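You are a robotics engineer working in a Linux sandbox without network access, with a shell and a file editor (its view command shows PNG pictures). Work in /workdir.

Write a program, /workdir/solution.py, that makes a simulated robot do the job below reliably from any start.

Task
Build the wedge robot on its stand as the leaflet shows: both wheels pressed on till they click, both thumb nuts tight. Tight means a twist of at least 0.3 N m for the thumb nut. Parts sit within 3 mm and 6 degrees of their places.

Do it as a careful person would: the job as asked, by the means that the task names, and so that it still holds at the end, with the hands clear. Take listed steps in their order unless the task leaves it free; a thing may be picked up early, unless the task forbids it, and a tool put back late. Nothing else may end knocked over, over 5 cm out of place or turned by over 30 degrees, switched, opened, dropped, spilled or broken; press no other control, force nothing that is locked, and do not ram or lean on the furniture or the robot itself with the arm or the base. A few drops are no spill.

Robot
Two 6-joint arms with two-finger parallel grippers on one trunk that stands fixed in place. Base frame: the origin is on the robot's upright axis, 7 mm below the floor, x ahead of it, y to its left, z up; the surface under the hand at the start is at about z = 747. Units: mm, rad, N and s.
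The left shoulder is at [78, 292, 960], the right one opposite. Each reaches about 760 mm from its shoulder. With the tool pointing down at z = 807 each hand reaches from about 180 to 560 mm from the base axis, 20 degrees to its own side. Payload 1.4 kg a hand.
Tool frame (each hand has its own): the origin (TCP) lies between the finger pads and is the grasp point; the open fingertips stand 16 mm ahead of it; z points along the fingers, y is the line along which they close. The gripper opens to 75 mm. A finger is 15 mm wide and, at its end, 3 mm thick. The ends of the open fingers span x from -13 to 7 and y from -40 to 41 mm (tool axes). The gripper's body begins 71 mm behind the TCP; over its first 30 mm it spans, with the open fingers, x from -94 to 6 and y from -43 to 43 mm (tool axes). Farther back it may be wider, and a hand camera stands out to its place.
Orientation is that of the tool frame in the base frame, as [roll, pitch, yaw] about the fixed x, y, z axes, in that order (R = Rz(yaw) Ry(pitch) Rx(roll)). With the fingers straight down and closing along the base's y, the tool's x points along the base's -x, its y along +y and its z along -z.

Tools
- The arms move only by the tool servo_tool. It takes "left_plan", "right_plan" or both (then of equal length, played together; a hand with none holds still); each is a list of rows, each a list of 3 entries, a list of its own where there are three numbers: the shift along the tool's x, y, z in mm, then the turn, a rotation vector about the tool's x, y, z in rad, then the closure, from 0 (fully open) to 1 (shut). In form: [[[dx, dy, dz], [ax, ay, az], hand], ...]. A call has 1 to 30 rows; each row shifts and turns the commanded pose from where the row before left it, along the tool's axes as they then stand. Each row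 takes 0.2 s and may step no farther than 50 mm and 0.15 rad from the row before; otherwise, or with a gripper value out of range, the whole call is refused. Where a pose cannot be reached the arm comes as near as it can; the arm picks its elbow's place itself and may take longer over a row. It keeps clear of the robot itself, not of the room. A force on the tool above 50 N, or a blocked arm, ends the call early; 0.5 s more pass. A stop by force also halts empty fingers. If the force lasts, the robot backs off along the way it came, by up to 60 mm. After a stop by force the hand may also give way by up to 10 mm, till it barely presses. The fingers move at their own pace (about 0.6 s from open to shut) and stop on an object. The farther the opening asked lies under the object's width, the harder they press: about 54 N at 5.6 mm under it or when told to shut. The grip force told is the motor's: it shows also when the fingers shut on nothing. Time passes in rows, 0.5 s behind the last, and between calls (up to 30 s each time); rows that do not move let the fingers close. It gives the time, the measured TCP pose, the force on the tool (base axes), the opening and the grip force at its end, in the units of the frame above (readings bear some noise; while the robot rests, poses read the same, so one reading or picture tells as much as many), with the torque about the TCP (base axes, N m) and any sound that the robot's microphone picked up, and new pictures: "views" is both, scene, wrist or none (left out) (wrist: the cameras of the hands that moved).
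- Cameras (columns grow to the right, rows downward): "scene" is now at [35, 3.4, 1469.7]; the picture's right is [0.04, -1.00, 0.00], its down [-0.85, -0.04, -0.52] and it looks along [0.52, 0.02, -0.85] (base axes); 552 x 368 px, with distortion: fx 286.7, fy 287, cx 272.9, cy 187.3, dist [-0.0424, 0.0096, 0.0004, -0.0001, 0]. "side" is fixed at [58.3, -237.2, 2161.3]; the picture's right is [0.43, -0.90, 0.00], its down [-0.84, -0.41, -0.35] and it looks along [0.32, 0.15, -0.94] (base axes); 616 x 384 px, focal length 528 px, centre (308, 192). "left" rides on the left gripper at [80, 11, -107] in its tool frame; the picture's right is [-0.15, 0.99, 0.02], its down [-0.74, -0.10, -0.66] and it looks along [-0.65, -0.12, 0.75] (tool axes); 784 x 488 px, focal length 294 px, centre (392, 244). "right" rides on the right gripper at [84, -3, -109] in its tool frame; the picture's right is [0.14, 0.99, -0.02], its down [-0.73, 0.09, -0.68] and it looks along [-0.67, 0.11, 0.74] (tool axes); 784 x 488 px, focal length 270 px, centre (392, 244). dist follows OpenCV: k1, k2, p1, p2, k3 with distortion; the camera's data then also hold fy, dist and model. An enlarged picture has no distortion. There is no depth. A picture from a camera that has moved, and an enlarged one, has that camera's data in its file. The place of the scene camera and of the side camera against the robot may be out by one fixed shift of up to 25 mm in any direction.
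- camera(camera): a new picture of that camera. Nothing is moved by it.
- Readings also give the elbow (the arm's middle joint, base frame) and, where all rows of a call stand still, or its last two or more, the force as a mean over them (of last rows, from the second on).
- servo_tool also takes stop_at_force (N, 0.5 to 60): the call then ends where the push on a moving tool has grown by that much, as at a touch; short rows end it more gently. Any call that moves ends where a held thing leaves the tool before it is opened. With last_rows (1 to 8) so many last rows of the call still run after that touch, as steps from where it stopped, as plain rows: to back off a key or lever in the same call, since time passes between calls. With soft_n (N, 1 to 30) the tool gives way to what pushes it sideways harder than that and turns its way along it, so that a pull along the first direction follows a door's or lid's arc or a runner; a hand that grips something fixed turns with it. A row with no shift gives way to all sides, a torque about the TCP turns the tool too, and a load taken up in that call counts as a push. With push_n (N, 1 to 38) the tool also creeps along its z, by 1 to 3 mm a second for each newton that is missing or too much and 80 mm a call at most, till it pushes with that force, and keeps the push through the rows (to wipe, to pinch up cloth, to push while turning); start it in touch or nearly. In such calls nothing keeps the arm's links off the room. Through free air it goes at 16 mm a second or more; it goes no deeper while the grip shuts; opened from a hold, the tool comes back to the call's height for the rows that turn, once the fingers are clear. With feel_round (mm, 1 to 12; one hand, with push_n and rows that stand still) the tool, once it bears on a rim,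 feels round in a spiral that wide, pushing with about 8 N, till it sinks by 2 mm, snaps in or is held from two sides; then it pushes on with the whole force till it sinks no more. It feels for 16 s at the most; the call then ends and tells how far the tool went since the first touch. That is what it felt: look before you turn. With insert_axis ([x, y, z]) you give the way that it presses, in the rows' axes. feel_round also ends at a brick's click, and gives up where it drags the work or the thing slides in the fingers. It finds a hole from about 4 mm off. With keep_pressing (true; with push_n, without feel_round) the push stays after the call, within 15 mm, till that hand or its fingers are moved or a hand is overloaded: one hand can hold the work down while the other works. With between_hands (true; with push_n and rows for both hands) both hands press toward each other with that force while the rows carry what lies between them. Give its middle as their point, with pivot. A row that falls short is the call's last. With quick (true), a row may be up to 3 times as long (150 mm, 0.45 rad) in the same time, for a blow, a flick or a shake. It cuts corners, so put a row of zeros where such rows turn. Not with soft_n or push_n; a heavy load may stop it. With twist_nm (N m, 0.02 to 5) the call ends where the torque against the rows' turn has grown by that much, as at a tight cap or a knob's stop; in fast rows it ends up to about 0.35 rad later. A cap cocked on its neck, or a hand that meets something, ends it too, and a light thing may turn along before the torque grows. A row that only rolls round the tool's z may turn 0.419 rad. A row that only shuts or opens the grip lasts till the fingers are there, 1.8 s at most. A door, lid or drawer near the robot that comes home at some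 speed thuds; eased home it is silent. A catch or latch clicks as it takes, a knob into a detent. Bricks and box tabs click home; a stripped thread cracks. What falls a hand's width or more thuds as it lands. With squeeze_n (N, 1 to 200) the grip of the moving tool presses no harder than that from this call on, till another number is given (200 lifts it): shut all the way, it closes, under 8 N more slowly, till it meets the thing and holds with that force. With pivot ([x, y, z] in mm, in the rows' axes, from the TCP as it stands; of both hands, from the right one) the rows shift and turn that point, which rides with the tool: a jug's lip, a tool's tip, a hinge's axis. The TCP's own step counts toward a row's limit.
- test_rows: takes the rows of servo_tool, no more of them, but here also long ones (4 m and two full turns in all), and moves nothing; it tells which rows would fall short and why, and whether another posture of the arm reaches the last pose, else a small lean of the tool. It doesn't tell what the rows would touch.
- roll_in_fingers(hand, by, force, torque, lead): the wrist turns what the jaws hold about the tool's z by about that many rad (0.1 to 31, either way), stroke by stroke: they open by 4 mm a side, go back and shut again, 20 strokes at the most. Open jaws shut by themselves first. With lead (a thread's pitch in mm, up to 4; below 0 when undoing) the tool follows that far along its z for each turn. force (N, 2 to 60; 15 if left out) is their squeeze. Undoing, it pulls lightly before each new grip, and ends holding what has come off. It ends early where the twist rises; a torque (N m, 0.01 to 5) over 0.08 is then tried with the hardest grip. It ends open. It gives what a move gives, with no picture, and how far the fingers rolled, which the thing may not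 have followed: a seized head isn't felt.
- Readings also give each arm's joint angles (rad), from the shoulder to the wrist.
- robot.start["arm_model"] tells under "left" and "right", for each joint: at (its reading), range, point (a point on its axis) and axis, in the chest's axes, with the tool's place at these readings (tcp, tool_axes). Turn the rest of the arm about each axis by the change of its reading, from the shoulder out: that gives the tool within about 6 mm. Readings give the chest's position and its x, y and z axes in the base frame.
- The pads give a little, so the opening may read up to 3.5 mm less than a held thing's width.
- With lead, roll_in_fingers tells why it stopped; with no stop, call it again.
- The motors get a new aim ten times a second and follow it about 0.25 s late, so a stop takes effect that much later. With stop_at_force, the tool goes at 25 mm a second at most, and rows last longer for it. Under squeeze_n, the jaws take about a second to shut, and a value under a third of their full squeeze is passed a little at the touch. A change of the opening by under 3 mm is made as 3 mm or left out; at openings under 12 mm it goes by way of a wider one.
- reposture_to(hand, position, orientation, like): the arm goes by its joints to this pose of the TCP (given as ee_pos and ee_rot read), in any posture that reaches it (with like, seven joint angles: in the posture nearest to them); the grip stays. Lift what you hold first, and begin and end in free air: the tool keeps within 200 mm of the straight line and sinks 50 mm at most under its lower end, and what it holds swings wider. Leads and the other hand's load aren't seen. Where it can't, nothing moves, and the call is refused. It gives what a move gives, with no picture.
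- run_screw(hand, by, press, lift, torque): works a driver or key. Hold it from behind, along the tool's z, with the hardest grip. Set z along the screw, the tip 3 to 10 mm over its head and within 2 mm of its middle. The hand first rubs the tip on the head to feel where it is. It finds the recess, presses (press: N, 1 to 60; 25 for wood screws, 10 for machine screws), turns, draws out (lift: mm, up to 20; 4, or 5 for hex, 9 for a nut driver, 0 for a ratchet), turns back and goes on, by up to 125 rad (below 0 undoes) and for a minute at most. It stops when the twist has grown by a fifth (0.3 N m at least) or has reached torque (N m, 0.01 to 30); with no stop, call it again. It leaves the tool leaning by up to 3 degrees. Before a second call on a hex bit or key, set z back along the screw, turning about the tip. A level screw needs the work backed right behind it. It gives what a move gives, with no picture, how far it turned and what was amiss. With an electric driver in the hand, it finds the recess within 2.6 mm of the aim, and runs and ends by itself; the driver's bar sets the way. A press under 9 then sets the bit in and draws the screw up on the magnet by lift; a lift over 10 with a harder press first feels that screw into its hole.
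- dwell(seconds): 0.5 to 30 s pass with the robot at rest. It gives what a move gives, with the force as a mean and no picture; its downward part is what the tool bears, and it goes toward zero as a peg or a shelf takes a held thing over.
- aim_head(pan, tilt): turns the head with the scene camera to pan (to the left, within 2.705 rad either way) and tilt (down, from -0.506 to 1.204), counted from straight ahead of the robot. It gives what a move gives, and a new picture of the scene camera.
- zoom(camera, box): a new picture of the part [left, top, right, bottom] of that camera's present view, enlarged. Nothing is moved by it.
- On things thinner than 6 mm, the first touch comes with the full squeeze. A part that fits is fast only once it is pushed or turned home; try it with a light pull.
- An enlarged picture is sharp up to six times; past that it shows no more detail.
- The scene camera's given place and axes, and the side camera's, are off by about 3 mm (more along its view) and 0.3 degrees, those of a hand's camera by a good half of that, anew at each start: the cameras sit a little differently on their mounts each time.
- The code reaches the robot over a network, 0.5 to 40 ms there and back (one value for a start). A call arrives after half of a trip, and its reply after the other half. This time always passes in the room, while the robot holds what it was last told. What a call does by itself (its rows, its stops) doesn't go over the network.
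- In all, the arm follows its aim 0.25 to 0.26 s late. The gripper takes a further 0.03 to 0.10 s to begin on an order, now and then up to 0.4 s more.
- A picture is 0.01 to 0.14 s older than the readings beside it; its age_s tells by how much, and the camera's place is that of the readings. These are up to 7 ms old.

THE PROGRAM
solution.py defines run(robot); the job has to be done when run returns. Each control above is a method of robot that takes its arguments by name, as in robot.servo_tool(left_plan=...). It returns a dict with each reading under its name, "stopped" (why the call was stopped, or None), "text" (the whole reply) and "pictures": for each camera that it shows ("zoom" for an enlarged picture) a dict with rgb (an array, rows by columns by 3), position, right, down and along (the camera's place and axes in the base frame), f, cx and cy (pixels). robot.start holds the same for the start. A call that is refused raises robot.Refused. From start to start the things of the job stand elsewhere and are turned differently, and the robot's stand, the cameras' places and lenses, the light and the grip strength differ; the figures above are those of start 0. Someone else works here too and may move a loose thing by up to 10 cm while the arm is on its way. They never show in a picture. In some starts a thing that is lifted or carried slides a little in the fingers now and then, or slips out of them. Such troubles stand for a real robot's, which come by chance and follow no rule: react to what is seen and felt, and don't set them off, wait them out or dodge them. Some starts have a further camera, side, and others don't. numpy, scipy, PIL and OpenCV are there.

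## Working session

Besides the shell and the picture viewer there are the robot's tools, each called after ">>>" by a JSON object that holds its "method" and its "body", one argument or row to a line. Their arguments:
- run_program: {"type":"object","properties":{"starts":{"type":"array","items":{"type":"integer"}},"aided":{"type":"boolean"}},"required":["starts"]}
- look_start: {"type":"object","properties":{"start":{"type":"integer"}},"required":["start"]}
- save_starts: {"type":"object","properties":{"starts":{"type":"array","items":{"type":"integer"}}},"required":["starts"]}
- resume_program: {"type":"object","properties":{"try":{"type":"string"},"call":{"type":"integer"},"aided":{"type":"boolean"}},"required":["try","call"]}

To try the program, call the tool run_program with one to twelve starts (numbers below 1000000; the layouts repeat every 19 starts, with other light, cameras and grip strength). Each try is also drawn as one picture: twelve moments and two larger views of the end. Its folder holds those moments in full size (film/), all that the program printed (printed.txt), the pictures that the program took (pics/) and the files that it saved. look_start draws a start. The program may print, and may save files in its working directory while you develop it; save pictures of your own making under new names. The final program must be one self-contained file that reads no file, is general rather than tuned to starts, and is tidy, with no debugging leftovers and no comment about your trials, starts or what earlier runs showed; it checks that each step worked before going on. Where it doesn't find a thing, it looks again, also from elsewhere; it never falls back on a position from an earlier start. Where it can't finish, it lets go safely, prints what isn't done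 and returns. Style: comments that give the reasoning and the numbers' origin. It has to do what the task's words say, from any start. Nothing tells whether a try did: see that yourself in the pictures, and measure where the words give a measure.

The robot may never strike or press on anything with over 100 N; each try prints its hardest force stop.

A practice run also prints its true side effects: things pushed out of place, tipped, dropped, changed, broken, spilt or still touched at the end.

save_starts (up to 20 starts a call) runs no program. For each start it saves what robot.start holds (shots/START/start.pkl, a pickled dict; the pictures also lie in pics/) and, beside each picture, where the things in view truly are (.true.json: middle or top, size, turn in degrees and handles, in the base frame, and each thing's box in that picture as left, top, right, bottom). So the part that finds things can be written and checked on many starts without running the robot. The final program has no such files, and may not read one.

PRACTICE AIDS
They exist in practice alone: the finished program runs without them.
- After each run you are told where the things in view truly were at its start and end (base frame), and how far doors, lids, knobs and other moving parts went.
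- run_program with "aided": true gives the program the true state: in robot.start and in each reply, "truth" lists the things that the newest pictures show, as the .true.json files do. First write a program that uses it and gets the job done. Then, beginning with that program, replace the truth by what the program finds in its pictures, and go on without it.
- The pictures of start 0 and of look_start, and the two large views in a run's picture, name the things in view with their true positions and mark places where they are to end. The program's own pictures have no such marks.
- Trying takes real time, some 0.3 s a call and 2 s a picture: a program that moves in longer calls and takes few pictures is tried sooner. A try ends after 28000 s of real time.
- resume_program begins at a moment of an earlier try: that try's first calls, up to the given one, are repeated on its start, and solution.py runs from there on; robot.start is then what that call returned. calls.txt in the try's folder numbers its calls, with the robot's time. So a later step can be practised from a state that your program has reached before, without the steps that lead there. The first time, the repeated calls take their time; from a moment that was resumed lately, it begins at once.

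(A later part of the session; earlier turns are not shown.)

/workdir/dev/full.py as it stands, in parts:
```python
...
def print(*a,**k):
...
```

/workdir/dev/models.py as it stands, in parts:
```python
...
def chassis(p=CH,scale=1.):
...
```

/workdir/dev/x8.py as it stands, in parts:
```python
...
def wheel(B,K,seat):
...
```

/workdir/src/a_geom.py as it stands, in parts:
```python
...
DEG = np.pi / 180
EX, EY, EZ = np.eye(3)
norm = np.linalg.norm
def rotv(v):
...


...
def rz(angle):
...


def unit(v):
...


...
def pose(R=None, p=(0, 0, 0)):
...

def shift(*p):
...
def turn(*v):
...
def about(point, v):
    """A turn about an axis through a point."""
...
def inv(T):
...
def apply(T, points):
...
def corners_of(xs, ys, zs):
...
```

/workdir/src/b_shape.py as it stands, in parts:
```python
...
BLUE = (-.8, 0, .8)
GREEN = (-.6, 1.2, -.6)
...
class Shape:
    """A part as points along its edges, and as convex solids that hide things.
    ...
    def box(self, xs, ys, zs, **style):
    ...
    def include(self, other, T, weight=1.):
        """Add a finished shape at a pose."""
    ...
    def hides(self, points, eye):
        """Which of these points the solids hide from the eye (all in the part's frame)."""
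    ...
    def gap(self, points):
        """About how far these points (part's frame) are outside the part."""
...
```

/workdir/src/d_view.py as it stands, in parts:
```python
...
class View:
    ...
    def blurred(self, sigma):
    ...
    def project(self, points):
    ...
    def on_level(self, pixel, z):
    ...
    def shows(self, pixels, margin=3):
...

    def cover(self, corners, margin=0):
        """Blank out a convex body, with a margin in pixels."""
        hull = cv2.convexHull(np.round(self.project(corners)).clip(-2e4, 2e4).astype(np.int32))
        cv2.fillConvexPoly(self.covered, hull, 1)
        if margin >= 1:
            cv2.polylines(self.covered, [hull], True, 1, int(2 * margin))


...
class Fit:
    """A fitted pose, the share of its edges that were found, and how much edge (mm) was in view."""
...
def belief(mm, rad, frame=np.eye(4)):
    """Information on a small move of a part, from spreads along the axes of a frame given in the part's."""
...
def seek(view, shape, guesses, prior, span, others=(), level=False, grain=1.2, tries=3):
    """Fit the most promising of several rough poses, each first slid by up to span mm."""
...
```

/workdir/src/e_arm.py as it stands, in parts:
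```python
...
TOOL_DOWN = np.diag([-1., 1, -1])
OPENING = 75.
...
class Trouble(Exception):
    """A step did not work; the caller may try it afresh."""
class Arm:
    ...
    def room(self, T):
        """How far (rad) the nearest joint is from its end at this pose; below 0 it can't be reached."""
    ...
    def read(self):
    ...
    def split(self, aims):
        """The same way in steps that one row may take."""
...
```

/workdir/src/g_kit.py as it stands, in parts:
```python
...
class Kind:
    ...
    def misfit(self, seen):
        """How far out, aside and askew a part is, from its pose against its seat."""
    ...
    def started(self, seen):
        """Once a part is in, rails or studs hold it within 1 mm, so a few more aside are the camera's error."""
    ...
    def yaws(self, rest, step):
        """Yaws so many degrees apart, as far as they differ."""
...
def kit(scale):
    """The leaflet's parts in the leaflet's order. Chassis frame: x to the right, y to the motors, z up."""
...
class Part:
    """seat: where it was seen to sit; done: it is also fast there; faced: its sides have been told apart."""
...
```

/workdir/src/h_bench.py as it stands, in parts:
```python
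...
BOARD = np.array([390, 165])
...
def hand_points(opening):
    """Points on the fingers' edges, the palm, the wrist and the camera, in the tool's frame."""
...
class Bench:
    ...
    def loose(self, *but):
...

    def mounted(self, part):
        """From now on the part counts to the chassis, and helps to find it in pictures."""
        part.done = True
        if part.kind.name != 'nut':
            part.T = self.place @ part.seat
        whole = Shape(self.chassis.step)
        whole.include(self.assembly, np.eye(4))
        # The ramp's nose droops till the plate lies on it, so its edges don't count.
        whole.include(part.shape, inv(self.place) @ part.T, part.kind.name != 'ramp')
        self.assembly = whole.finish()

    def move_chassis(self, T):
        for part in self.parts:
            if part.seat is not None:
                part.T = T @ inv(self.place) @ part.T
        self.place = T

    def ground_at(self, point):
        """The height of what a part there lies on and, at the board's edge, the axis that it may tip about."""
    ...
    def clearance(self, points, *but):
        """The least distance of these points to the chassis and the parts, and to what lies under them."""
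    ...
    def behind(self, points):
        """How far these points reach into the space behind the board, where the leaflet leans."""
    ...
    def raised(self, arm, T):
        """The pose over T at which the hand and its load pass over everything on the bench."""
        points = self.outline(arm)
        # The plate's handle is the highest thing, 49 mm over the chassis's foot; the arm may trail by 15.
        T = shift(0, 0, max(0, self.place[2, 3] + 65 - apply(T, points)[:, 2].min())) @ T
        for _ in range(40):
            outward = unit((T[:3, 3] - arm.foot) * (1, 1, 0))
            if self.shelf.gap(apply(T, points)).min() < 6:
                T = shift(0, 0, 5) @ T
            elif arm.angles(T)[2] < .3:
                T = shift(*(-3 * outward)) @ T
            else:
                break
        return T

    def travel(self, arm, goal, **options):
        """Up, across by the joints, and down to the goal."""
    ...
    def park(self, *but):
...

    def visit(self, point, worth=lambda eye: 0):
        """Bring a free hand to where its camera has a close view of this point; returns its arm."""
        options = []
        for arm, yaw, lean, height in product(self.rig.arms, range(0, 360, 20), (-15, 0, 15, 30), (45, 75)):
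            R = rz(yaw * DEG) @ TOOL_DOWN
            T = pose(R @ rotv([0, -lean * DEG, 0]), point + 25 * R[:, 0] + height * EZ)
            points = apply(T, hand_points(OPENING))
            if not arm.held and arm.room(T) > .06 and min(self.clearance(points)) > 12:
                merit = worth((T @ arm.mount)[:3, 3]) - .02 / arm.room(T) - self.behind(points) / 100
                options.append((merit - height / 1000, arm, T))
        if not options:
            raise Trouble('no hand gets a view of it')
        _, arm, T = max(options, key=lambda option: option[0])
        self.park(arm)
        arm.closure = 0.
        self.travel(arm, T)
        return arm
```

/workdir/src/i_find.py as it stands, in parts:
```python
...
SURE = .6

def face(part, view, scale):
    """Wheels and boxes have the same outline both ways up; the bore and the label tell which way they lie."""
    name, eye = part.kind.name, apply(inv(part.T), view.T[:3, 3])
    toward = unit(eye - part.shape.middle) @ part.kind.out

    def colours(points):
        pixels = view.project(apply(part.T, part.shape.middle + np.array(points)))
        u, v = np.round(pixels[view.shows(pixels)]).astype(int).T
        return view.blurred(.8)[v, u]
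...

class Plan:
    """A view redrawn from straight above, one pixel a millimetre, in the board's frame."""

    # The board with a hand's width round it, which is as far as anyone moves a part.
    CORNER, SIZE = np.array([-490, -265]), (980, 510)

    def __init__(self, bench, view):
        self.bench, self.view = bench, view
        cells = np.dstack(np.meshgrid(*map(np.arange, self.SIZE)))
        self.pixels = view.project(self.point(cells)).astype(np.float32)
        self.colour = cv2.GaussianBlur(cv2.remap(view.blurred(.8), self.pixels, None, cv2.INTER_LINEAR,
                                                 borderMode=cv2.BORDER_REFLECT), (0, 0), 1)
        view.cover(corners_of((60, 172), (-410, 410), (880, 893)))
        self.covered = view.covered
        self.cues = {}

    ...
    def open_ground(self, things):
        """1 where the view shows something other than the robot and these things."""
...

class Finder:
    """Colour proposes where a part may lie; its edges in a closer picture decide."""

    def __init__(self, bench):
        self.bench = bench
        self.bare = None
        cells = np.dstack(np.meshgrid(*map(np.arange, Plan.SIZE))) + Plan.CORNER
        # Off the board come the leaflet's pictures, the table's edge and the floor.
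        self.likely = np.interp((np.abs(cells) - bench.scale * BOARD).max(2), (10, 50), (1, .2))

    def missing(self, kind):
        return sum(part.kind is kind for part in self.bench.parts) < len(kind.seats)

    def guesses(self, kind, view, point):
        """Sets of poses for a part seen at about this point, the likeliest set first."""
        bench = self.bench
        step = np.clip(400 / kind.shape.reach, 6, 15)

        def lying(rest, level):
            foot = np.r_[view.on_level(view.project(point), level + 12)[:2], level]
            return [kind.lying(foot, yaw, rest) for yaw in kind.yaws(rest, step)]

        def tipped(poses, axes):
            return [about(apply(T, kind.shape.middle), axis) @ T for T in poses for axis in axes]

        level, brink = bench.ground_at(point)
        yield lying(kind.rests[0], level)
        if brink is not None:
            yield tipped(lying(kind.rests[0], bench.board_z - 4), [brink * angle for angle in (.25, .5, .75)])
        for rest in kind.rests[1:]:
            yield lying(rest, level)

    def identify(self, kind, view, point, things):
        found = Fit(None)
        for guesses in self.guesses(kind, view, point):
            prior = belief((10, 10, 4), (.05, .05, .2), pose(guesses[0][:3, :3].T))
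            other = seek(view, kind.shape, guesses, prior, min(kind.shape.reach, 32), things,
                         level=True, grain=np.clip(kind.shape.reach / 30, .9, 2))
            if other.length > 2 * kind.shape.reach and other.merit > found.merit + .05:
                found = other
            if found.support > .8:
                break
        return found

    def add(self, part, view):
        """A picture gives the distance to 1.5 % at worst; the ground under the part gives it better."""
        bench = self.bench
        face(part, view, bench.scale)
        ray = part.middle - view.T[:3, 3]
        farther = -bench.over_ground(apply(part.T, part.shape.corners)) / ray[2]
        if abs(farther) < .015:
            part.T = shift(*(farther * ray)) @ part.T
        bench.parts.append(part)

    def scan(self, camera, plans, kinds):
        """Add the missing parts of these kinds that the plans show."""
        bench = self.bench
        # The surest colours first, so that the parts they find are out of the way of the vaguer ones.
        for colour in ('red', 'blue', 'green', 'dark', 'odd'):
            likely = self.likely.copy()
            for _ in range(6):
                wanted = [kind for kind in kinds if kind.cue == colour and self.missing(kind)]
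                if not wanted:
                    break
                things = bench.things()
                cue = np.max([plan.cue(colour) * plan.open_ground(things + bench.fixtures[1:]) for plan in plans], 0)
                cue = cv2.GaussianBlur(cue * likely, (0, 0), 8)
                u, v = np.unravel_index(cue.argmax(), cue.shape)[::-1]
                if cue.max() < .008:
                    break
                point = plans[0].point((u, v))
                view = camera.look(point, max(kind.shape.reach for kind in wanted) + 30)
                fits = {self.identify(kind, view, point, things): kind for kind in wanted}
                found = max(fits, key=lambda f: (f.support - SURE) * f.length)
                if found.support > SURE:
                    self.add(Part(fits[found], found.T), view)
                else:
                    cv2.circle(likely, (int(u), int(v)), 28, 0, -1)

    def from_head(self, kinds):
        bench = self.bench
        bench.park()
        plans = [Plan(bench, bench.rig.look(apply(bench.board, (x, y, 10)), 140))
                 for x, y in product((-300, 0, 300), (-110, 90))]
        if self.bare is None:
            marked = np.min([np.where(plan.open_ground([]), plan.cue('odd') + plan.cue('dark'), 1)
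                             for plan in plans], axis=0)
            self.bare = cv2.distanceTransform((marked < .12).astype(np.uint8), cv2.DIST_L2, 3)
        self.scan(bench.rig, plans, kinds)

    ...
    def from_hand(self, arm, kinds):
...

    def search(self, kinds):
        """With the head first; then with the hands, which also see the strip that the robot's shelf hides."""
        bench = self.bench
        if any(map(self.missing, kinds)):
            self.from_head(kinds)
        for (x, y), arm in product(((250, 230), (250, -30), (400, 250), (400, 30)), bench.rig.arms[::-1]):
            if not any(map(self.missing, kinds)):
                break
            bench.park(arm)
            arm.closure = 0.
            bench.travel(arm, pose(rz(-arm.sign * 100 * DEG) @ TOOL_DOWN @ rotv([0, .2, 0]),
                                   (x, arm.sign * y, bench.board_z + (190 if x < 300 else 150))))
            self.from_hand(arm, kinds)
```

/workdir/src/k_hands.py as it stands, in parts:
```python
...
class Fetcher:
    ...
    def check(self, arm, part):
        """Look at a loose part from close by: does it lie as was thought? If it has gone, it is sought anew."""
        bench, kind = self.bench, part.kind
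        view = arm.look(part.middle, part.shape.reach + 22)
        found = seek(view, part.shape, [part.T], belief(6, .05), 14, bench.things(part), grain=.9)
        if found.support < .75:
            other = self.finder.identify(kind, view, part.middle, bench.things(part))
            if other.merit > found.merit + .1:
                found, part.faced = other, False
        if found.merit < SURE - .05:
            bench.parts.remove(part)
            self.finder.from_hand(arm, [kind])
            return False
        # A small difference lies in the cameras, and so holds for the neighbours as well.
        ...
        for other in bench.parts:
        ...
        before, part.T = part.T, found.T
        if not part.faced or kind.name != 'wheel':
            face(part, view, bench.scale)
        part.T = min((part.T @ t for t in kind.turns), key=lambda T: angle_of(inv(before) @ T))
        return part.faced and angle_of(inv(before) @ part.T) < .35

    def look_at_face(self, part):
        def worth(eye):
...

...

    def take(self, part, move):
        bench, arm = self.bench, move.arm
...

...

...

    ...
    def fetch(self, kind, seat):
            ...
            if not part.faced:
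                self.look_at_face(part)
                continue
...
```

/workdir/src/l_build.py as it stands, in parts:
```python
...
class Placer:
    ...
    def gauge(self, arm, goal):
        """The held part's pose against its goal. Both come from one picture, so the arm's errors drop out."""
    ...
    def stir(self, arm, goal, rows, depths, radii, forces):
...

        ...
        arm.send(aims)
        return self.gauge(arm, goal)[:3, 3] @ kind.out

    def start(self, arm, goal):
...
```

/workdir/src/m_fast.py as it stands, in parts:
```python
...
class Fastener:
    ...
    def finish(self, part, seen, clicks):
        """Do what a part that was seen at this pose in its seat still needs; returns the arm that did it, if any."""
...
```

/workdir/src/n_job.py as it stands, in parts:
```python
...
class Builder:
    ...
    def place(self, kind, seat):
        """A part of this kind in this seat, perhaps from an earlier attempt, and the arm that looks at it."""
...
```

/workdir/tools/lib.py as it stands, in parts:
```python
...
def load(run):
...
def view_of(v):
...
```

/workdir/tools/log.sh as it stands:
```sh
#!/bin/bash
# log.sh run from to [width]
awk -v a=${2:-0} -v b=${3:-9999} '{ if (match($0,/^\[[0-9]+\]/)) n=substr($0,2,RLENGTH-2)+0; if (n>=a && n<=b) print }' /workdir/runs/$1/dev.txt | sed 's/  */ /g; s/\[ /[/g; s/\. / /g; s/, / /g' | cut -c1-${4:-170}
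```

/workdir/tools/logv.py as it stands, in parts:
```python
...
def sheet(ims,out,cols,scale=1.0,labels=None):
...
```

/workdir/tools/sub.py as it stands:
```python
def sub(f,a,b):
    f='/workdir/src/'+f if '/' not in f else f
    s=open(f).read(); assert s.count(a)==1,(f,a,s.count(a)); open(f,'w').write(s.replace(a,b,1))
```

```bash
cd /workdir && cat > tmp/ed.py <<'E'
exec(open('tools/sub.py').read())
import re
s=open('src/i_find.py').read()
a=s.index('def face('); b=s.index('class Plan:')
s=s[:a]+'''def shows_bore(view, wheel, side):
    """The bore's side is plain but for its middle; the other has a plain middle in a dish. None: in doubt."""
    scale = np.ptp(wheel.shape.corners[:, 0]) / 16
    relief = []
    for radii in np.linspace(0, 4, 6), np.linspace(10, 14, 6):
        spokes = [view.colours(apply(wheel.T @ turn(angle, 0, 0), scale * corners_of([8 * side], radii, [0])))
                  for angle in np.arange(24) * np.pi / 12]
        steps = [np.ptp(np.log(spoke[:, :2].mean(1) + 10)) for spoke in spokes if len(spoke) == len(radii)]
        if len(steps) < 16:
            return None
        relief.append(np.median(steps))
    # The middle has over 3 times the rim's relief on the one side, and under 0.7 times on the other.
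    return True if relief[0] > 2 * relief[1] else False if relief[0] < .9 * relief[1] else None


def shows_label(view, box, side):
    """The label is white and black; the case round it has a strong colour unless glare pales it. None: in doubt."""
    half = np.ptp(box.shape.corners, axis=0) / 2 * (1, 1, side)
    label, case = (unit(view.colours(apply(box.T, box.shape.middle + half * corners_of(np.arange(-.75, .8, .1), ys, [1]))))
                   @ (GREEN if box.kind.name == 'receiver' else BLUE) for ys in ((-.4, -.15, .15, .4), (-.78, .78)))
    if len(label) < 56 or len(case) < 21 or np.median(case) < .2:
        return None
    return np.percentile(label, 40) < .45 * np.median(case)


def face(part, view):
    """Wheels and boxes have the same outline both ways up; the bore and the label tell which way they lie."""
    if part.kind.name not in ('wheel', 'receiver', 'battery'):
        part.faced = True
        return
    # The label lies on the side that leaves the seat first, the bore on the other. Too flat a look shows neither.
    test, side, flattest = (shows_bore, -1, .27) if part.kind.name == 'wheel' else (shows_label, 1, .38)
    toward = unit(apply(inv(part.T), view.T[:3, 3]) - part.shape.middle) @ part.kind.out
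    marked = test(view, part, np.sign(toward)) if abs(toward) > flattest else None
    if marked is not None:
        part.faced = True
        if marked != (np.sign(toward) == side):
            part.T = part.T @ about(part.shape.middle, np.pi * np.roll(part.kind.out, -1))


'''+s[b:]
open('src/i_find.py','w').write(s)
sub('d_view.py','''    def cover(self''','''    def colours(self, points):
        """The colours of those of these points that the view shows."""
        pixels = self.project(points)
        u, v = np.round(pixels[self.shows(pixels)]).astype(int).T
        return self.blurred(.8)[v, u]

    def cover(self''')
sub('i_find.py','face(part, view, bench.scale)','face(part, view)')
E
python3 tmp/ed.py; cat > tmp/wf4.py <<'E'
exec(open('/workdir/tools/lib.py').read())
O=[o for o in pickle.load(open('tmp/wf.pkl','rb')) if abs(o['tw'])>.27]
from functools import lru_cache
K=lru_cache(None)(lambda s:kit(s)[1])
print(np.ptp(K(1.).shape.corners[:,0]))
R={True:[],False:[],None:[]}
for o in O: R[shows_bore(view_of(o['v']),Part(K(o['s']),o['T']),np.sign(o['tw']))].append(o)
print({k:len(v) for k,v in R.items()})
sel=R[None]+R[False]+R[True]
sheet([np.clip(o['im']*(170/np.percentile(o['im'],95)),0,255).astype(np.uint8) for o in sel],'tmp/a.png',24,.4,['N']*len(R[None])+['F']*len(R[False])+['T']*len(R[True]))
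E
python3 tmp/wf4.py; cat src/b_shape.py | sed -n 95,160p; cat src/f_cal.py
```

```text
16.0
{True: 144, False: 98, None: 6}
        corners = np.array([(x, y, z) for x, y in outline], float)
        for a, b in zip(corners, np.roll(corners, -1, 0)):
            along = unit(b - a)
            self.line(a + trim * along, b - trim * along, EZ, EZ, np.cross(along, EZ), MARK, **style)

    def include(self, other, T, weight=1.):
        """Add a finished shape at a pose."""
        table = other.table.copy()
        table[:, :5] = table[:, :5] @ T[:3, :3].T
        table[:, 0] += T[:3, 3]
        table[:, 6, 2] *= weight * other.step / self.step
        self.rows.append(table)
        self.solids += [planes @ inv(T) for planes in other.solids]
        self.hulls += [apply(T, corners) for corners in other.hulls]

    def finish(self, scale=1.):
        self.table = np.concatenate(self.rows) if self.rows else np.zeros((0, 7, 3))
        self.at, self.along, self.face1, self.face2, self.out, self.tone = self.table[:, :6].transpose(1, 0, 2)
        self.kind, self.radius, self.weight = self.table[:, 6].T
        self.at *= scale
        self.radius *= scale
        self.solids = [planes * (1, 1, 1, scale) for planes in self.solids]
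        self.hulls = [corners * scale for corners in self.hulls]
        self.corners = np.vstack(self.hulls)
        self.middle = (self.corners.min(0) + self.corners.max(0)) / 2
        self.reach = norm(self.corners - self.middle, axis=1).max()
        return self

    def hides(self, points, eye):
        """Which of these points the solids hide from the eye (all in the part's frame)."""
        hidden = np.zeros(len(points), bool)
        for planes in self.solids:
            near = points @ planes[:, :3].T + planes[:, 3]
            far = planes[:, :3] @ eye + planes[:, 3]
            cross = near / np.where(near == far, 1e-9, near - far)
            enter = np.where(near > far, cross, 0).max(1)
            leave = np.where(near < far, cross, 1).min(1)
            hidden |= (np.maximum(enter, 0) < np.minimum(leave, 1)) & ~((near > 0) & (far > 0)).any(1)
        return hidden

    def gap(self, points):
        """About how far these points (part's frame) are outside the part."""
        return np.min([(points @ planes[:, :3].T + planes[:, 3]).max(1) for planes in self.solids], axis=0)

    def seen_from(self, eye):
        """The visible edge points: place, direction, outward side, tone, weight and number."""
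        look = unit(eye - self.at)
        open1, open2 = rowdot(look, self.face1), rowdot(look, self.face2)
        corner, mark, round_ = (self.kind == k for k in (CORNER, MARK, ROUND))
        outline = corner & (open1 * open2 <= 0)
        crease = corner & (open1 > 0) & (open2 > 0)
        bisector = self.face1 + self.face2
        across = unit(np.cross(self.along, look))
        out = np.where(outline[:, None], across * np.sign(rowdot(across, bisector))[:, None], self.out)
        out[crease] = unit(bisector[crease])
        out[round_] = unit(np.cross(self.out[round_], look[round_]))
        # A rounded corner is a thin cylinder set in from the sharp one.
        inset = corner[:, None] * bisector / (1.001 + rowdot(self.face1, self.face2))[:, None]
        at = self.at + self.radius[:, None] * (out - inset)
        # Gloss on a rounded crease blurs its place, so such creases count less.
        weight = self.weight / np.where(crease, 1 + (2.5 * self.radius) ** 2, 1)
        keep = np.flatnonzero(outline | crease | round_ | (mark & (open1 > .1) & (open2 > .1)))
        keep = keep[~self.hides(at[keep] + .2 * look[keep], eye)]
        tone = self.tone * ~crease[:, None]
        return at[keep], self.along[keep], out[keep], tone[keep], weight[keep], keep


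# ------------------------------------------------------------ calibration

# The task gives the table as about 747 high, give or take a centimetre or so;
# board and stand add 28. It only aims the first looks.
ROUGH_CHASSIS_Z = 770.


def hsv_of(view):
    hsv = cv2.cvtColor(view.blurred(.8) / 255, cv2.COLOR_RGB2HSV)
    return hsv[..., 0], hsv[..., 1], hsv[..., 2]


def shaken(view, shape, found, prior, others=()):
    """A fit can lock on the wrong side of a thin rail: try again from 3 mm to each side."""
    for _ in range(3):
        tries = [fit([view], shape, found.T @ shift(*(3 * d * axis)), prior, 2.5, others)
                 for axis in np.eye(3) for d in (1, -1)]
        best = best_of(tries)
        if best.support < found.support + .02:
            break
        found = best
    return found


def park_pose(arm):
    swing = arm.sign * 62 * DEG
    return pose(rz(swing) @ TOOL_DOWN, np.r_[(arm.foot + rz(swing) @ (215 * EX))[:2], 1000])


def find_chassis(rig):
    """The chassis as the head camera sees it, good to some centimetres."""
    shape = chassis_shape(.96)
    whole = rig.look()
    hue, saturation, _ = hsv_of(whole)
    # It is the most deeply orange thing of its size on the table.
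    orange = cv2.blur(saturation ** 2 * ((hue < 30) | (hue > 355)), (25, 25))
    places = whole.on_level(np.dstack(np.meshgrid(np.arange(whole.width), np.arange(whole.height))),
                            ROUGH_CHASSIS_Z + 15)
    orange[(np.abs(places[..., 0] - 450) > 250) | (np.abs(places[..., 1]) > 420)] = 0
    for _ in range(4):
        v, u = np.unravel_index(orange.argmax(), orange.shape)
        cv2.circle(orange, (int(u), int(v)), 30, 0, -1)
        view = rig.look(places[v, u], 125)
        guesses = [pose(rz(yaw * DEG), places[v, u] - 15 * EZ + view.ray(view.project(places[v, u])) * nearer)
                   for yaw in range(-150, -29, 3) for nearer in (-30, 0, 30)]
        prior = belief(40, (.005, .005, .1))
        found = shaken(view, shape, seek(view, shape, guesses, prior, 45, grain=1.6), prior)
        if found.support > .55:
            return found.T
    raise Trouble('the chassis was not found')


class Calibration:
    """The joints' errors, the hand cameras' seats, the kit's size and the chassis's place, from looks at it."""

    # Spreads: joint offsets and sag (rad), then what the fingers leave open of a camera's seat (mm, rad).
    ARM = np.r_[[.02] * 3, [.07] * 3, [.015] * 3, [.3] * 3, [.003] * 3]

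    def __init__(self, rig, rough):
        self.rig, self.rough = rig, rough
        self.shape = chassis_shape(1.)
        self.spread = np.r_[.03, 25, 25, 25, .01, self.ARM, self.ARM]
        self.values = np.zeros(len(self.spread))
        self.looks, self.mounts = [], {}

    def unpack(self, values):
        values = values * self.spread
        place = pose(rz(heading(self.rough[:3, 0]) + values[4]), self.rough[:3, 3] + values[1:4])
        return .96 + values[0], place, dict(zip(self.rig.arms, values[5:].reshape(2, -1)))

    def expected(self, values, arm, read):
        """The full-size chassis that would look the same to the hand's camera, in that camera's frame."""
        scale, place, arms = self.unpack(values)
        T = inv(arm.true_from(read, arms[arm][:9]) @ as_pose(arms[arm][9:]) @ self.mounts[arm]) @ place
        return pose(T[:3, :3], T[:3, 3] / scale)

    def misses(self, values):
        return np.array([as_six(inv(self.expected(values, arm, read)) @ found.T)
                         for arm, read, _, found in self.looks])

    def solve(self):
        trust = np.array([[min(1, found.support / .7) ** 4] for *_, found in self.looks])
        # This model of the arm is good to some 0.7 mm and 0.003 rad.
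        error = np.r_[[.7] * 3, [.003] * 3]
        for _ in range(3):
            self.values = least_squares(lambda x: np.r_[(self.misses(x) / error * trust).ravel(), x],
                                        self.values, max_nfev=4).x
            trust = np.minimum(trust, 3 / np.abs(self.misses(self.values) / error).max(1, keepdims=True))
        self.scale, self.place, arms = self.unpack(self.values)
        for arm, mount in self.mounts.items():
            arm.errors, arm.mount = arms[arm][:9], as_pose(arms[arm][9:]) @ mount

    def measure(self, arm, read, view, doubt):
        T = self.expected(self.values, arm, read)
        middle = apply(T, self.shape.middle)
        rolls = np.arange(-doubt, doubt + 1) * 2.5 * DEG
        guesses = [shift(*(middle * (1 + farther))) @ turn(*(unit(middle) * roll)) @ shift(*-middle) @ T
                   for roll in rolls for farther in np.arange(-min(doubt, 3), min(doubt, 3) + 1) * .04]
        prior = belief(20, .1)
        return shaken(view, self.shape, seek(view, self.shape, guesses, prior, 6 + 12 * doubt, grain=1.5), prior)

    def look(self, arm):
        count = sum(look[0] is arm for look in self.looks)
        doubt = (6, 4, 3, 2, 1)[min(count, 4)]
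        view = arm.look(self.unpack(self.values)[1][:3, 3] + 15 * EZ, 90 + 8 * doubt)
        view.T = np.eye(4)
        self.looks.append((arm, arm.read, view, self.measure(arm, arm.read, view, doubt)))
        self.solve()

    def viewpoints(self, arm):
        """Poses that turn every joint a good way: share of the way out, height, yaw, lean out and lean aside."""
        for share, height, yaw, out, aside in ((.75, 170, 0, 15, 0), (.85, 150, -50, 20, 15), (1, 110, -95, 15, 0),
                                               (1, 90, -30, 35, -15), (1, 90, 95, 25, 0), (.9, 110, 50, 5, -15),
                                               (.55, 130, 0, 0, 20)):
            for more in range(0, 50, 5):
                place = self.unpack(self.values)[1][:3, 3]
                way = (place - arm.foot) * (1, 1, 0)
                lean = rotv(rz(heading(way)) @ (aside * DEG, -(out + more) * DEG, 0))
                R = lean @ rz(heading(way) + yaw * DEG) @ TOOL_DOWN
                T = pose(R, place - (1 - share) * way + height * EZ)
                if arm.room(T) > .05:
                    yield T
                    break

    def run(self):
        for arm in self.rig.arms:
            for T in self.viewpoints(arm):
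                arm.swing_to(T)
                if arm not in self.mounts and arm.seat_camera():
                    self.mounts[arm] = arm.mount
                if arm in self.mounts:
                    self.look(arm)
            arm.swing_to(park_pose(arm))
        self.looks = [(arm, read, view, best_of([found, self.measure(arm, read, view, 0)]))
                      for arm, read, view, found in self.looks]
        self.solve()
        view = self.rig.look(self.rough[:3, 3] + 15 * EZ, 105)
        eye = view.T[:3, 3]
        seen = fit([view], chassis_shape(self.scale),
                   pose(self.rough[:3, :3], eye + (self.rough[:3, 3] - eye) * self.scale / .96), belief(20, .01))
        self.rig.scene_fix = self.place @ inv(seen.T)
```

View /workdir/tmp/a.png

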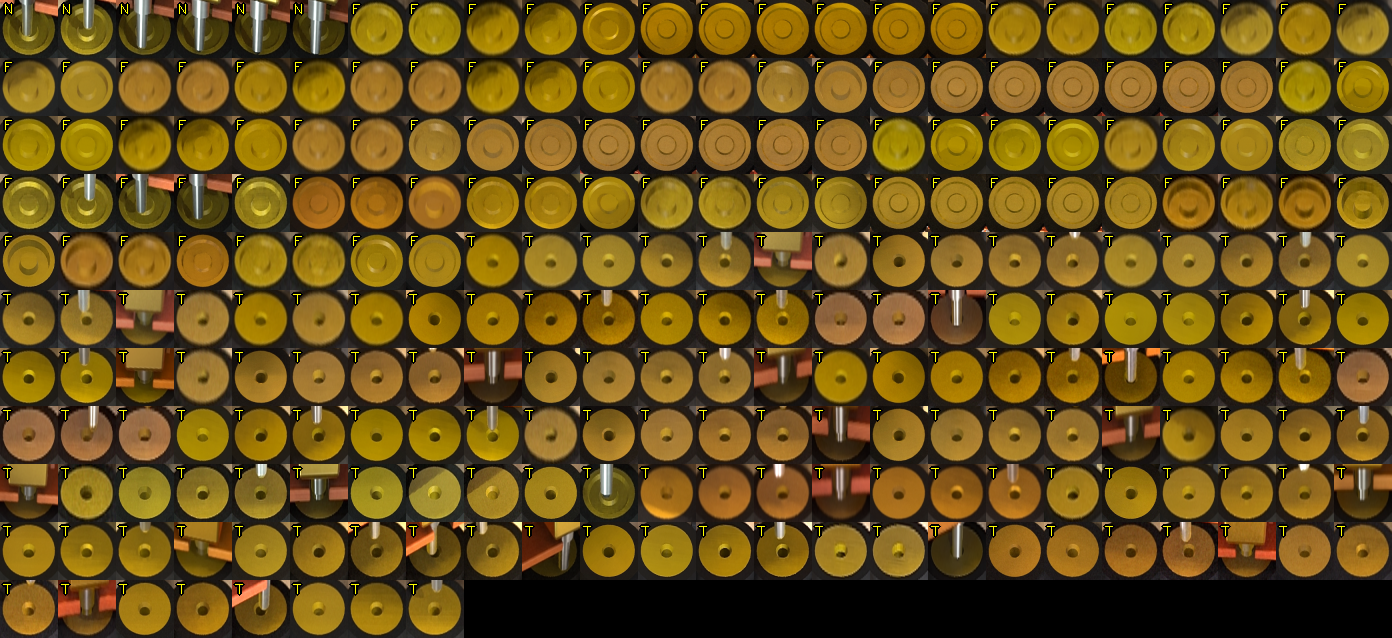

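```bash
cd /workdir && cat > tmp/ed.py <<'E'
exec(open('tools/sub.py').read())
def between_(f,a,b,new):
    p='src/'+f; s=open(p).read(); i=s.index(a); j=len(s) if b is None else s.index(b,i); open(p,'w').write(s[:i]+new+s[j:])
sub('i_find.py','''    label, case = (unit(view.colours(apply(box.T, box.shape.middle + half * corners_of(np.arange(-.75, .8, .1), ys, [1]))))
                   @ (GREEN if box.kind.name == 'receiver' else BLUE) for ys in ((-.4, -.15, .15, .4), (-.78, .78)))
''','''    middle, tone = box.T @ shift(*box.shape.middle), GREEN if box.kind.name == 'receiver' else BLUE
    label, case = (unit(view.colours(apply(middle, half * corners_of(np.arange(-.75, .8, .1), ys, [1])))) @ tone
                   for ys in ((-.4, -.15, .15, .4), (-.78, .78)))
''')
between_('h_bench.py','    def mounted(','    def move_chassis','''    def mark(self, part, seat, done=False):
        """Note how far a part is mounted. Those that are done count to the chassis, and help to find it in pictures."""
        part.seat, part.done = seat, done
        if done and part.kind.name != 'nut':
            part.T = self.place @ seat
        whole = Shape(self.chassis.step)
        whole.include(self.chassis, np.eye(4))
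        for other in self.parts:
            if other.done:
                # The ramp's nose droops till the plate lies on it, so its edges don't count.
                whole.include(other.shape, inv(self.place) @ other.T, other.kind.name != 'ramp')
        self.assembly = whole.finish()

''')
between_('h_bench.py','    def visit(',None,'''    def visit(self, part, least=45):
        """Bring a free hand to where its camera has a close view of a part, each time from a new side."""
        options = []
        # Places that the camera sees well, in the tool's frame: ahead of the fingers, then farther and aside.
        spots = [(-25, 0, 45), (-25, 0, 75), (0, 0, 120), (0, 70, 120), (0, -70, 120), (0, 100, 170), (0, -100, 170)]
        for arm, yaw, lean, spot in product(self.rig.arms, range(0, 360, 20), (-15, 0, 15, 30), spots):
            R = rz(yaw * DEG) @ TOOL_DOWN @ rotv([0, -lean * DEG, 0])
            T = pose(R, part.middle - R @ spot)
            points = apply(T, hand_points(OPENING))
            if spot[2] >= least and not arm.held and arm.room(T) > .06 and min(self.clearance(points)) > 12:
                look = unit((T @ arm.mount)[:3, 3] - part.middle)
                merit = min([.4] + [norm(look - earlier) for earlier in part.looks]) - norm(spot) / 250
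                # A face that has yet to be told is best seen squarely, all else from above.
                merit += look[2] / 3 if part.faced else abs(look @ part.T[:3, :3] @ part.kind.out)
                options.append((merit - .02 / arm.room(T) - self.behind(points) / 100, arm, T, look))
        if not options:
            raise Trouble(f'no hand gets a view of the {part.kind.name}')
        _, arm, T, look = max(options, key=lambda option: option[0])
        part.looks.append(look)
        self.park(arm)
        arm.closure = 0.
        self.travel(arm, T)
        return arm
''')
sub('h_bench.py','''        # The plate's handle is the highest thing, 49 mm over the chassis's foot; the arm may trail by 15.
        T = shift(0, 0, max(0, self.place[2, 3] + 65 - apply(T, points)[:, 2].min())) @ T
''','''        # The plate's handle ends 49 mm over the chassis's foot; the arm may trail by 15.
        top = max([self.place[2, 3] + 49] + [apply(at, shape.corners)[:, 2].max() for shape, at in self.loose()])
        T = shift(0, 0, max(0, top + 16 - apply(T, points)[:, 2].min())) @ T
''')
# finder
between_('i_find.py','class Finder:','    def add(','''class Finder:
    """Colour proposes where a part may lie; its edges in a closer picture decide."""

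    def __init__(self, bench):
        self.bench = bench
        self.bare, self.lost = None, {}
        # Off the board come the leaflet's pictures, the table's edge and the floor.
        self.likely = np.interp((np.abs(Plan.CELLS + Plan.CORNER) - bench.scale * BOARD).max(2), (10, 50), (1, .2))

    def missing(self, kind):
        return sum(part.kind is kind for part in self.bench.parts) < len(kind.seats)

    def guesses(self, kind, view, point, things):
        """Sets of poses for a part seen at about this point, the likeliest set first."""
        bench = self.bench
        step = np.clip(400 / kind.shape.reach, 6, 15)

        def lying(rest, level):
            foot = np.r_[view.on_level(view.project(point), level + 12)[:2], level]
            return [kind.lying(foot, yaw, rest) for yaw in kind.yaws(rest, step)]

        def tipped(poses, axes):
            return [about(apply(T, kind.shape.middle), axis) @ T for T in poses for axis in axes]

        level, brink = bench.ground_at(point)
        yield lying(kind.rests[0], level)
        if brink is not None:
            yield tipped(lying(kind.rests[0], bench.board_z - 4), [brink * angle for angle in (.25, .5, .75)])
        for rest in kind.rests[1:]:
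            yield lying(rest, level)
        if kind in self.lost:
            # A part that fell may lie at any slant, on the first thing that the line of sight comes near.
            sight = np.array([view.on_level(view.project(point), level + z) for z in range(90, 11, -3)])
            near = np.min([shape.gap(apply(inv(T), sight)) for shape, T in things], axis=0) < 10
            level = sight[near.argmax() if near.any() else -1, 2] - 12
            axes = [rz(k * 2 * np.pi / count) @ EX * angle for angle, count in ((0, 1), (.28, 6), (.56, 10))
                    for k in range(count)]
            for rest in kind.rests:
                yield tipped(lying(rest, level), axes)

    def identify(self, kind, view, point, things):
        found = Fit(None)
        for guesses in self.guesses(kind, view, point, things):
            prior = belief((10, 10, 4), (.05, .05, .2), pose(guesses[0][:3, :3].T))
            other = seek(view, kind.shape, guesses, prior, min(kind.shape.reach, 32), things, level=True,
                         grain=np.clip(kind.shape.reach / 30, .9, 2), tries=3 + len(guesses) // 50)
            if other.length > 2 * kind.shape.reach and other.merit > found.merit + .05:
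                found = other
            if found.support > .8:
                break
        return found

''')
sub('i_find.py','''(980, 510)

''','''(980, 510)
    CELLS = np.dstack(np.meshgrid(*map(np.arange, SIZE)))

''')
sub('i_find.py','''        cells = np.dstack(np.meshgrid(*map(np.arange, self.SIZE)))
        self.pixels = view.project(self.point(cells))''','''        self.pixels = view.project(self.point(self.CELLS))''')
between_('i_find.py','    def scan(','    def from_head','''    def scan(self, camera, plans, kinds, near=None):
        """Add the missing parts of these kinds that the plans show on open ground or, near a point, on anything."""
        bench = self.bench
        # The surest colours first, so that the parts they find are out of the way of the vaguer ones.
        for colour in ('red', 'blue', 'green', 'dark', 'odd'):
            likely = self.likely.copy()
            if near is not None:
                likely *= np.exp(-(norm((plans[0].point(Plan.CELLS) - near)[..., :2], axis=2) / 110) ** 2)
            for _ in range(6):
                wanted = [kind for kind in kinds if kind.cue == colour and self.missing(kind)]
                if not wanted:
                    break
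                things = bench.things()
                alike = [(part.shape, part.T) for part in bench.parts if part.kind in wanted]
                known = things + bench.fixtures[1:] if near is None else alike
                cue = np.max([plan.cue(colour) * plan.open_ground(known) for plan in plans], 0)
                cue = cv2.GaussianBlur(cue * likely, (0, 0), 8)
                u, v = np.unravel_index(cue.argmax(), cue.shape)[::-1]
                if cue.max() < .008:
                    break
                point = plans[0].point((u, v))
                view = camera.look(point, max(kind.shape.reach for kind in wanted) + 30)
                fits = {self.identify(kind, view, point, things): kind for kind in wanted}
                found = max(fits, key=lambda f: (f.support - SURE) * f.length)
                part = Part(fits[found], found.T)
                if found.support > SURE and all(norm(part.middle - other.middle) > 14 for other in bench.parts):
                    self.add(part, view)
                else:
                    cv2.circle(likely, (int(u), int(v)), 28, 0, -1)

''')
between_('i_find.py','    def search(',None,'''    def lose(self, arm, part):
        """A part is not where it was thought to be: forget it, and look round from this hand."""
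        self.bench.mark(part, None)
        self.bench.parts.remove(part)
        self.lost[part.kind] = part
        self.from_hand(arm, [part.kind])

    def search(self, kinds):
        """With the head first; then with the hands, which also see the strip that the robot's shelf hides."""
        bench = self.bench
        if any(map(self.missing, kinds)):
            self.from_head(kinds)
        for kind in 2 * kinds:
            if kind in self.lost and self.missing(kind):
                arm = bench.visit(self.lost[kind], 120)
                self.scan(arm, [Plan(bench, arm.look())], [kind], self.lost[kind].middle)
        for x, y, arm in product((250, 400), (330, 150, -30), bench.rig.arms[::-1]):
            if not any(map(self.missing, kinds)):
                break
            bench.park(arm)
            arm.closure = 0.
            bench.travel(arm, pose(rz(-arm.sign * 100 * DEG) @ TOOL_DOWN @ rotv([0, .2, 0]),
                                   (x, arm.sign * y, bench.board_z + (190 if x < 300 else 150))))
            self.from_hand(arm, kinds)
''')
sub('k_hands.py','''            bench.parts.remove(part)
            self.finder.from_hand(arm, [kind])
''','''            self.finder.lose(arm, part)
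''')
sub('k_hands.py','''        if not part.faced or kind.name != 'wheel':
            face(part, view, bench.scale)
''','''        face(part, view)
''')
between_('k_hands.py','    def look_at_face','    def take(','')
sub('k_hands.py','self.look_at_face(part)','self.check(bench.visit(part), part)')
sub('k_hands.py','''        return part.faced and angle_of''','''        if any(kind.started(inv(bench.place @ seat) @ part.T) for seat in kind.seats):
            raise Trouble(f'the {kind.name} is in its seat after all')
        return part.faced and angle_of''')
sub('l_build.py',"        return self.gauge(arm, goal)[:3, 3] @ kind.out\n","        return kind.misfit(self.gauge(arm, goal))[:2]\n") if 0 else None
E
python3 tmp/ed.py; grep -h "gauge" runs/025_start{3,5,6,7,8,9}/dev.txt | wc -l;  tools/log.sh 025_start6 355 520 175 | grep -v TEXT | tail -32
```

```text
260
[379] gauge [-0.3 -0.8 19.4 -0.1 0.2 0.2] plat 0.83/715 chas 0.67/878 F[0 0 -1.] plate[479 0 833] y95 t0 chassis[478 -2 797] y-85 t0
[383] gauge [0.4 -0.8 12.7 -0.2 -0.3 -0.4] plat 0.83/718 chas 0.70/729 F[-1 -1 0.] plate[478 1 827] y94 t0 chassis[478 -2 797] y-85 t0
[387] gauge [0.1 -0 19.2 -0.1 0.3 -0.2] plat 0.82/718 chas 0.68/871 F[1 1 -0.] plate[478 1 833] y94 t0 chassis[478 -2 797] y-85 t0
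[391] gauge [-3 0.4 4.4 0.7 0.9 0.1] plat 0.81/715 chas 0.73/669 F[-1 1 -0.] plate[475 -2 818] y95 t1 chassis[475 -2 797] y-85 t0
[394] gauge [-2 0.2 -0.5 0 0.2 -0.1] plat 0.86/656 chas 0.81/563 F[-1 -1 2.] plate[475 -1 813] y94 t0 chassis[476 -1 797] y-85 t0
[398] inspect [1.1 0.5 0 -0 -0.1 180 ] plat 0.92/968 plate[475 0 813] y94 t0 chassis[476 -1 797] y-85 t0
[398] mounted plate t=1168
[398] next_move nut@[379 -146 765.] right cost 2.6 w 25 open 47 lean 10 last True to [411 -3 804.]
[402] check True nut@[381 -147 762.] faced True nut 0.99/190
[406] take True width 23.4
[408] gauge [0.7 -0 33.4 0.5 -0.3 -0 ] nut 0.97/142 chas 0.75/902 F[0 0 -1.] nut[418 -4 848] y-85 t1 chassis[476 -1 797] y-85 t0
[410] gauge [0.7 1.9 17.9 0.9 0.5 0.6] nut 0.95/142 chas 0.77/789 F[-1 -1 -1.] nut[416 -3 833] y-85 t0 chassis[476 -1 797] y-85 t0
[413] gauge [1.1 0.1 9.4 0.4 0 0.4] nut 0.92/139 chas 0.77/736 F[-1 -1 2.] nut[418 -4 824] y-86 t1 chassis[476 -1 797] y-85 t0
[416] gauge [-0.2 -0.1 15.6 0.9 -0.7 0.6] nut 0.95/140 chas 0.79/760 F[-1 -1 -1.] nut[417 -5 830] y-86 t2 chassis[476 -1 797] y-85 t0
[419] gauge [-0.8 -0.3 4.5 0.9 -0.4 0.2] nut 0.97/139 chas 0.84/733 F[1 -1 3.] nut[415 -5 820] y-87 t1 chassis[474 -2 797] y-86 t1
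[423] inspect [0.9 -0.5 4.5 0.6 0.2 119.8] nut 0.98/184 chas 0.83/934 nut[415 -6 819] y-87 t0 chassis[474 -2 797] y-86 t0
[423] stroke_range left 0.0 310 520
[426] inspect [0.9 -0.5 4.5 1.2 -0.2 179.5] nut 0.97/194 chas 0.84/915 nut[415 -6 819] y-87 t0 chassis[474 -2 797] y-86 t0
[435] stroke 44:0 89:3 135:1 169:4 w 23.4
[439] inspect [0.7 -0 3.6 -0.8 0.8 -169.1] nut 0.95/187 chas 0.80/817 nut[414 -5 819] y103 t0 chassis[473 -2 797] y-87 t0
[449] stroke 44:3 89:0 135:1 -180:0 -179:1 w 23.4
[453] inspect [0.6 0.1 3 -0.2 0.8 -110.7] nut 0.96/185 chas 0.79/810 nut[414 -5 818] y-78 t0 chassis[473 -2 797] y-87 t0
[461] stroke 44:6 89:5 135:3 179:8 w 23.4
[465] inspect [0.7 0 2.7 0.5 0.6 -50.5] nut 0.95/185 chas 0.78/824 nut[414 -5 818] y102 t0 chassis[473 -2 797] y-87 t0
[473] stroke 44:2 89:6 135:7 179:1 w 23.4
[477] inspect [0.7 0.1 2.3 0.3 0.8 -49.3] nut 0.96/184 chas 0.79/789 nut[415 -5 817] y-77 t0 chassis[473 -2 797] y-87 t0
[487] stroke 45:1 89:6 135:3 -180:2 -179:1 w 23.4
[491] inspect [0.5 0.1 1.7 0.3 1.1 -50.2] nut 0.95/184 chas 0.83/793 nut[415 -5 817] y102 t0 chassis[474 -2 797] y-87 t0
[498] stroke 44:4 90:1 135:6 180:3 w 23.4
[502] inspect [0.7 0.1 1.4 0.1 1.1 -49.9] nut 0.95/188 chas 0.81/801 nut[416 -5 816] y-77 t0 chassis[474 -2 797] y-87 t0
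[511] stroke 45:4 89:3 135:1 -180:0 -179:2 w 23.4
[515] inspect [0.6 0.5 0.8 0.3 1.1 -50.6] nut 0.95/188 chas 0.79/823 nut[415 -5 816] y102 t0 chassis[474 -2 797] y-87 t0
```

```bash
cd /workdir && grep -n "def mark\|def visit\|def lose" src/*.py; grep -B7 -A3 "PRINT the plate does" runs/025_start6/dev.txt | tr -s ' ' | cut -c1-170; grep -B6 -A4 "PRINT the motor stays" runs/025_start8/dev.txt | tr -s ' ' | cut -c1-150; python3 - <<'E'
import re,glob,numpy as np,collections
A=collections.defaultdict(list)
for f in glob.glob('/workdir/runs/02[125]*/dev.txt'):
    for l in open(f):
        m=re.match(r'\[\d+\] (gauge|inspect) \[(.*?)\] (\w+)',l)
        if m:
            v=np.array(m[2].split(),float); k=m[3]; ax=0 if k=='whee' else 2
            e={'whee':12,'moto':8,'rece':7,'batt':7,'ramp':27,'plat':15,'nut':11}.get(k)
            if e and v[ax]<e*.95-2.5: A[k,m[1]].append(np.linalg.norm(np.delete(v[:3],ax)))
for k in sorted(A): print(k,len(A[k]),np.sort(A[k])[-5:].round(1))
E
```

```text
src/h_bench.py:55:    def mark(self, part, seat, done=False):
src/h_bench.py:152:    def visit(self, part, least=45):
src/i_find.py:208:    def lose(self, arm, part):
[285] check True plate@[ 603. -302. 763.] faced True plat 0.93/1039
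[289] take True width 12.2
[295] gauge [ 4.8 1.3 30.4 -0.1 -0.4 0.7] plat 0.85/765 chas 0.68/1292 F[ 0. -0. -0.] plate[475, -4, 844] y94 t1 chassis[473, -2, 797] y-86 t0
[298] gauge [ 0.3 -3.2 13.8 -0.6 -0.4 -0. ] plat 0.85/790 chas 0.70/768 F[ 0. -0. -0.] plate[470, 0, 828] y93 t1 chassis[473, -2, 797] y-86 t0
[302] gauge [ 2.6 -1.2 4.3 -0.4 -0.9 -0.4] plat 0.79/775 chas 0.73/684 F[ 0. 1. -1.] plate[472, -2, 818] y93 t1 chassis[472, -2, 797] y-87 t0
[305] gauge [ 1.9 0.4 -0.6 0.1 -0.4 0. ] plat 0.84/703 chas 0.72/576 F[-2. -1. 3.] plate[474, -1, 813] y93 t0 chassis[473, -2, 797] y-87 t0
[309] inspect [-15.2 4.2 27.7 -0.4 -0.3 1.6] plat 0.61/719 plate[477, -2, 840] y95 t1 chassis[478, -2, 797] y-85 t0
[309] PRINT the plate does not sit in its place
[315] next_move plate@[471. 19. 837.] left cost 3.1 w 13 open 35 lean 20 last True to [467. 3. 800.]
[319] identify plate 0.00/0 [471. 19. 837.]
[321] identify plate 0.10/1132 [284. -68. 768.]
[75] gauge [-0.9 -0.2 3.2 -0.1 -0.4 -0.7] moto 0.83/113 chas 0.81/1203 F[-0. 0. -1.] motor[400, -28, 783] y-23 t90 chassis[364, -73, 785] y-96 t0
[77] gauge [-0.8 -0.1 2. -0.2 -0.1 -0.2] moto 0.83/112 chas 0.82/1184 F[0. 1. 9.] motor[401, -28, 782] y-5 t90 chassis[364, -74, 785] y-96 t0
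[81] inspect [-0.8 -0.2 1.9 0.4 -0.4 -0.2] moto 0.82/198 chas 0.83/1594 motor[400, -28, 782] y-16 t90 chassis[363, -73, 785] y-96 t0
[83] inspect [-0.5 -0.4 2.3 0.8 -0.5 -0.4] moto 0.83/179 chas 0.82/1945 motor[400, -28, 782] y-16 t90 chassis[363, -73, 785] y-96 t0
[91] press left
[92] inspect [ 1.2 -0.4 2.2 0.3 0.3 -0.2] moto 0.81/186 chas 0.84/1972 motor[401, -28, 780] y84 t93 chassis[364, -73, 785] y-96 t0
[92] PRINT the motor stays short of its place
[97] inspect [0.5 0.2 0.5 0.3 2.1 0.5] moto 0.88/161 chas 0.81/1784 motor[401, -28, 780] y84 t93 chassis[364, -73, 785] y-96 t0
[97] mounted motor t=316
[97] next_move motor@[ 314. -195. 757.] right cost 2.4 w 21 open 43 lean 5 last True to [ 388. -136. 778.]
[101] check True motor@[ 315. -194. 754.] faced True moto 0.86/217
('batt', 'gauge') 26 [1.1 1.3 1.3 1.4 1.4]
('batt', 'inspect') 13 [0.7 0.9 1.1 1.5 1.6]
('moto', 'gauge') 71 [1.4 1.5 1.5 1.5 1.5]
('moto', 'inspect') 38 [1.  1.1 1.3 2.6 3.7]
('nut', 'gauge') 24 [1.4 1.4 1.4 2.  4.5]
('nut', 'inspect') 321 [2.6 2.7 2.7 2.7 3. ]
('plat', 'gauge') 32 [2.6 2.9 2.9 3.  3. ]
('plat', 'inspect') 59 [2.3 2.5 2.6 3.3 4.2]
('ramp', 'gauge') 26 [1.  1.1 1.5 1.8 3.5]
('ramp', 'inspect') 13 [0.7 0.8 0.8 0.8 0.9]
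('rece', 'gauge') 28 [1.7 1.9 2.1 2.2 2.8]
('rece', 'inspect') 13 [0.5 0.5 0.6 0.7 1.4]
('whee', 'gauge') 69 [3.4 5.1 5.4 6.1 7.2]
('whee', 'inspect') 93 [1.8 1.9 2.4 2.8 2.9]
```

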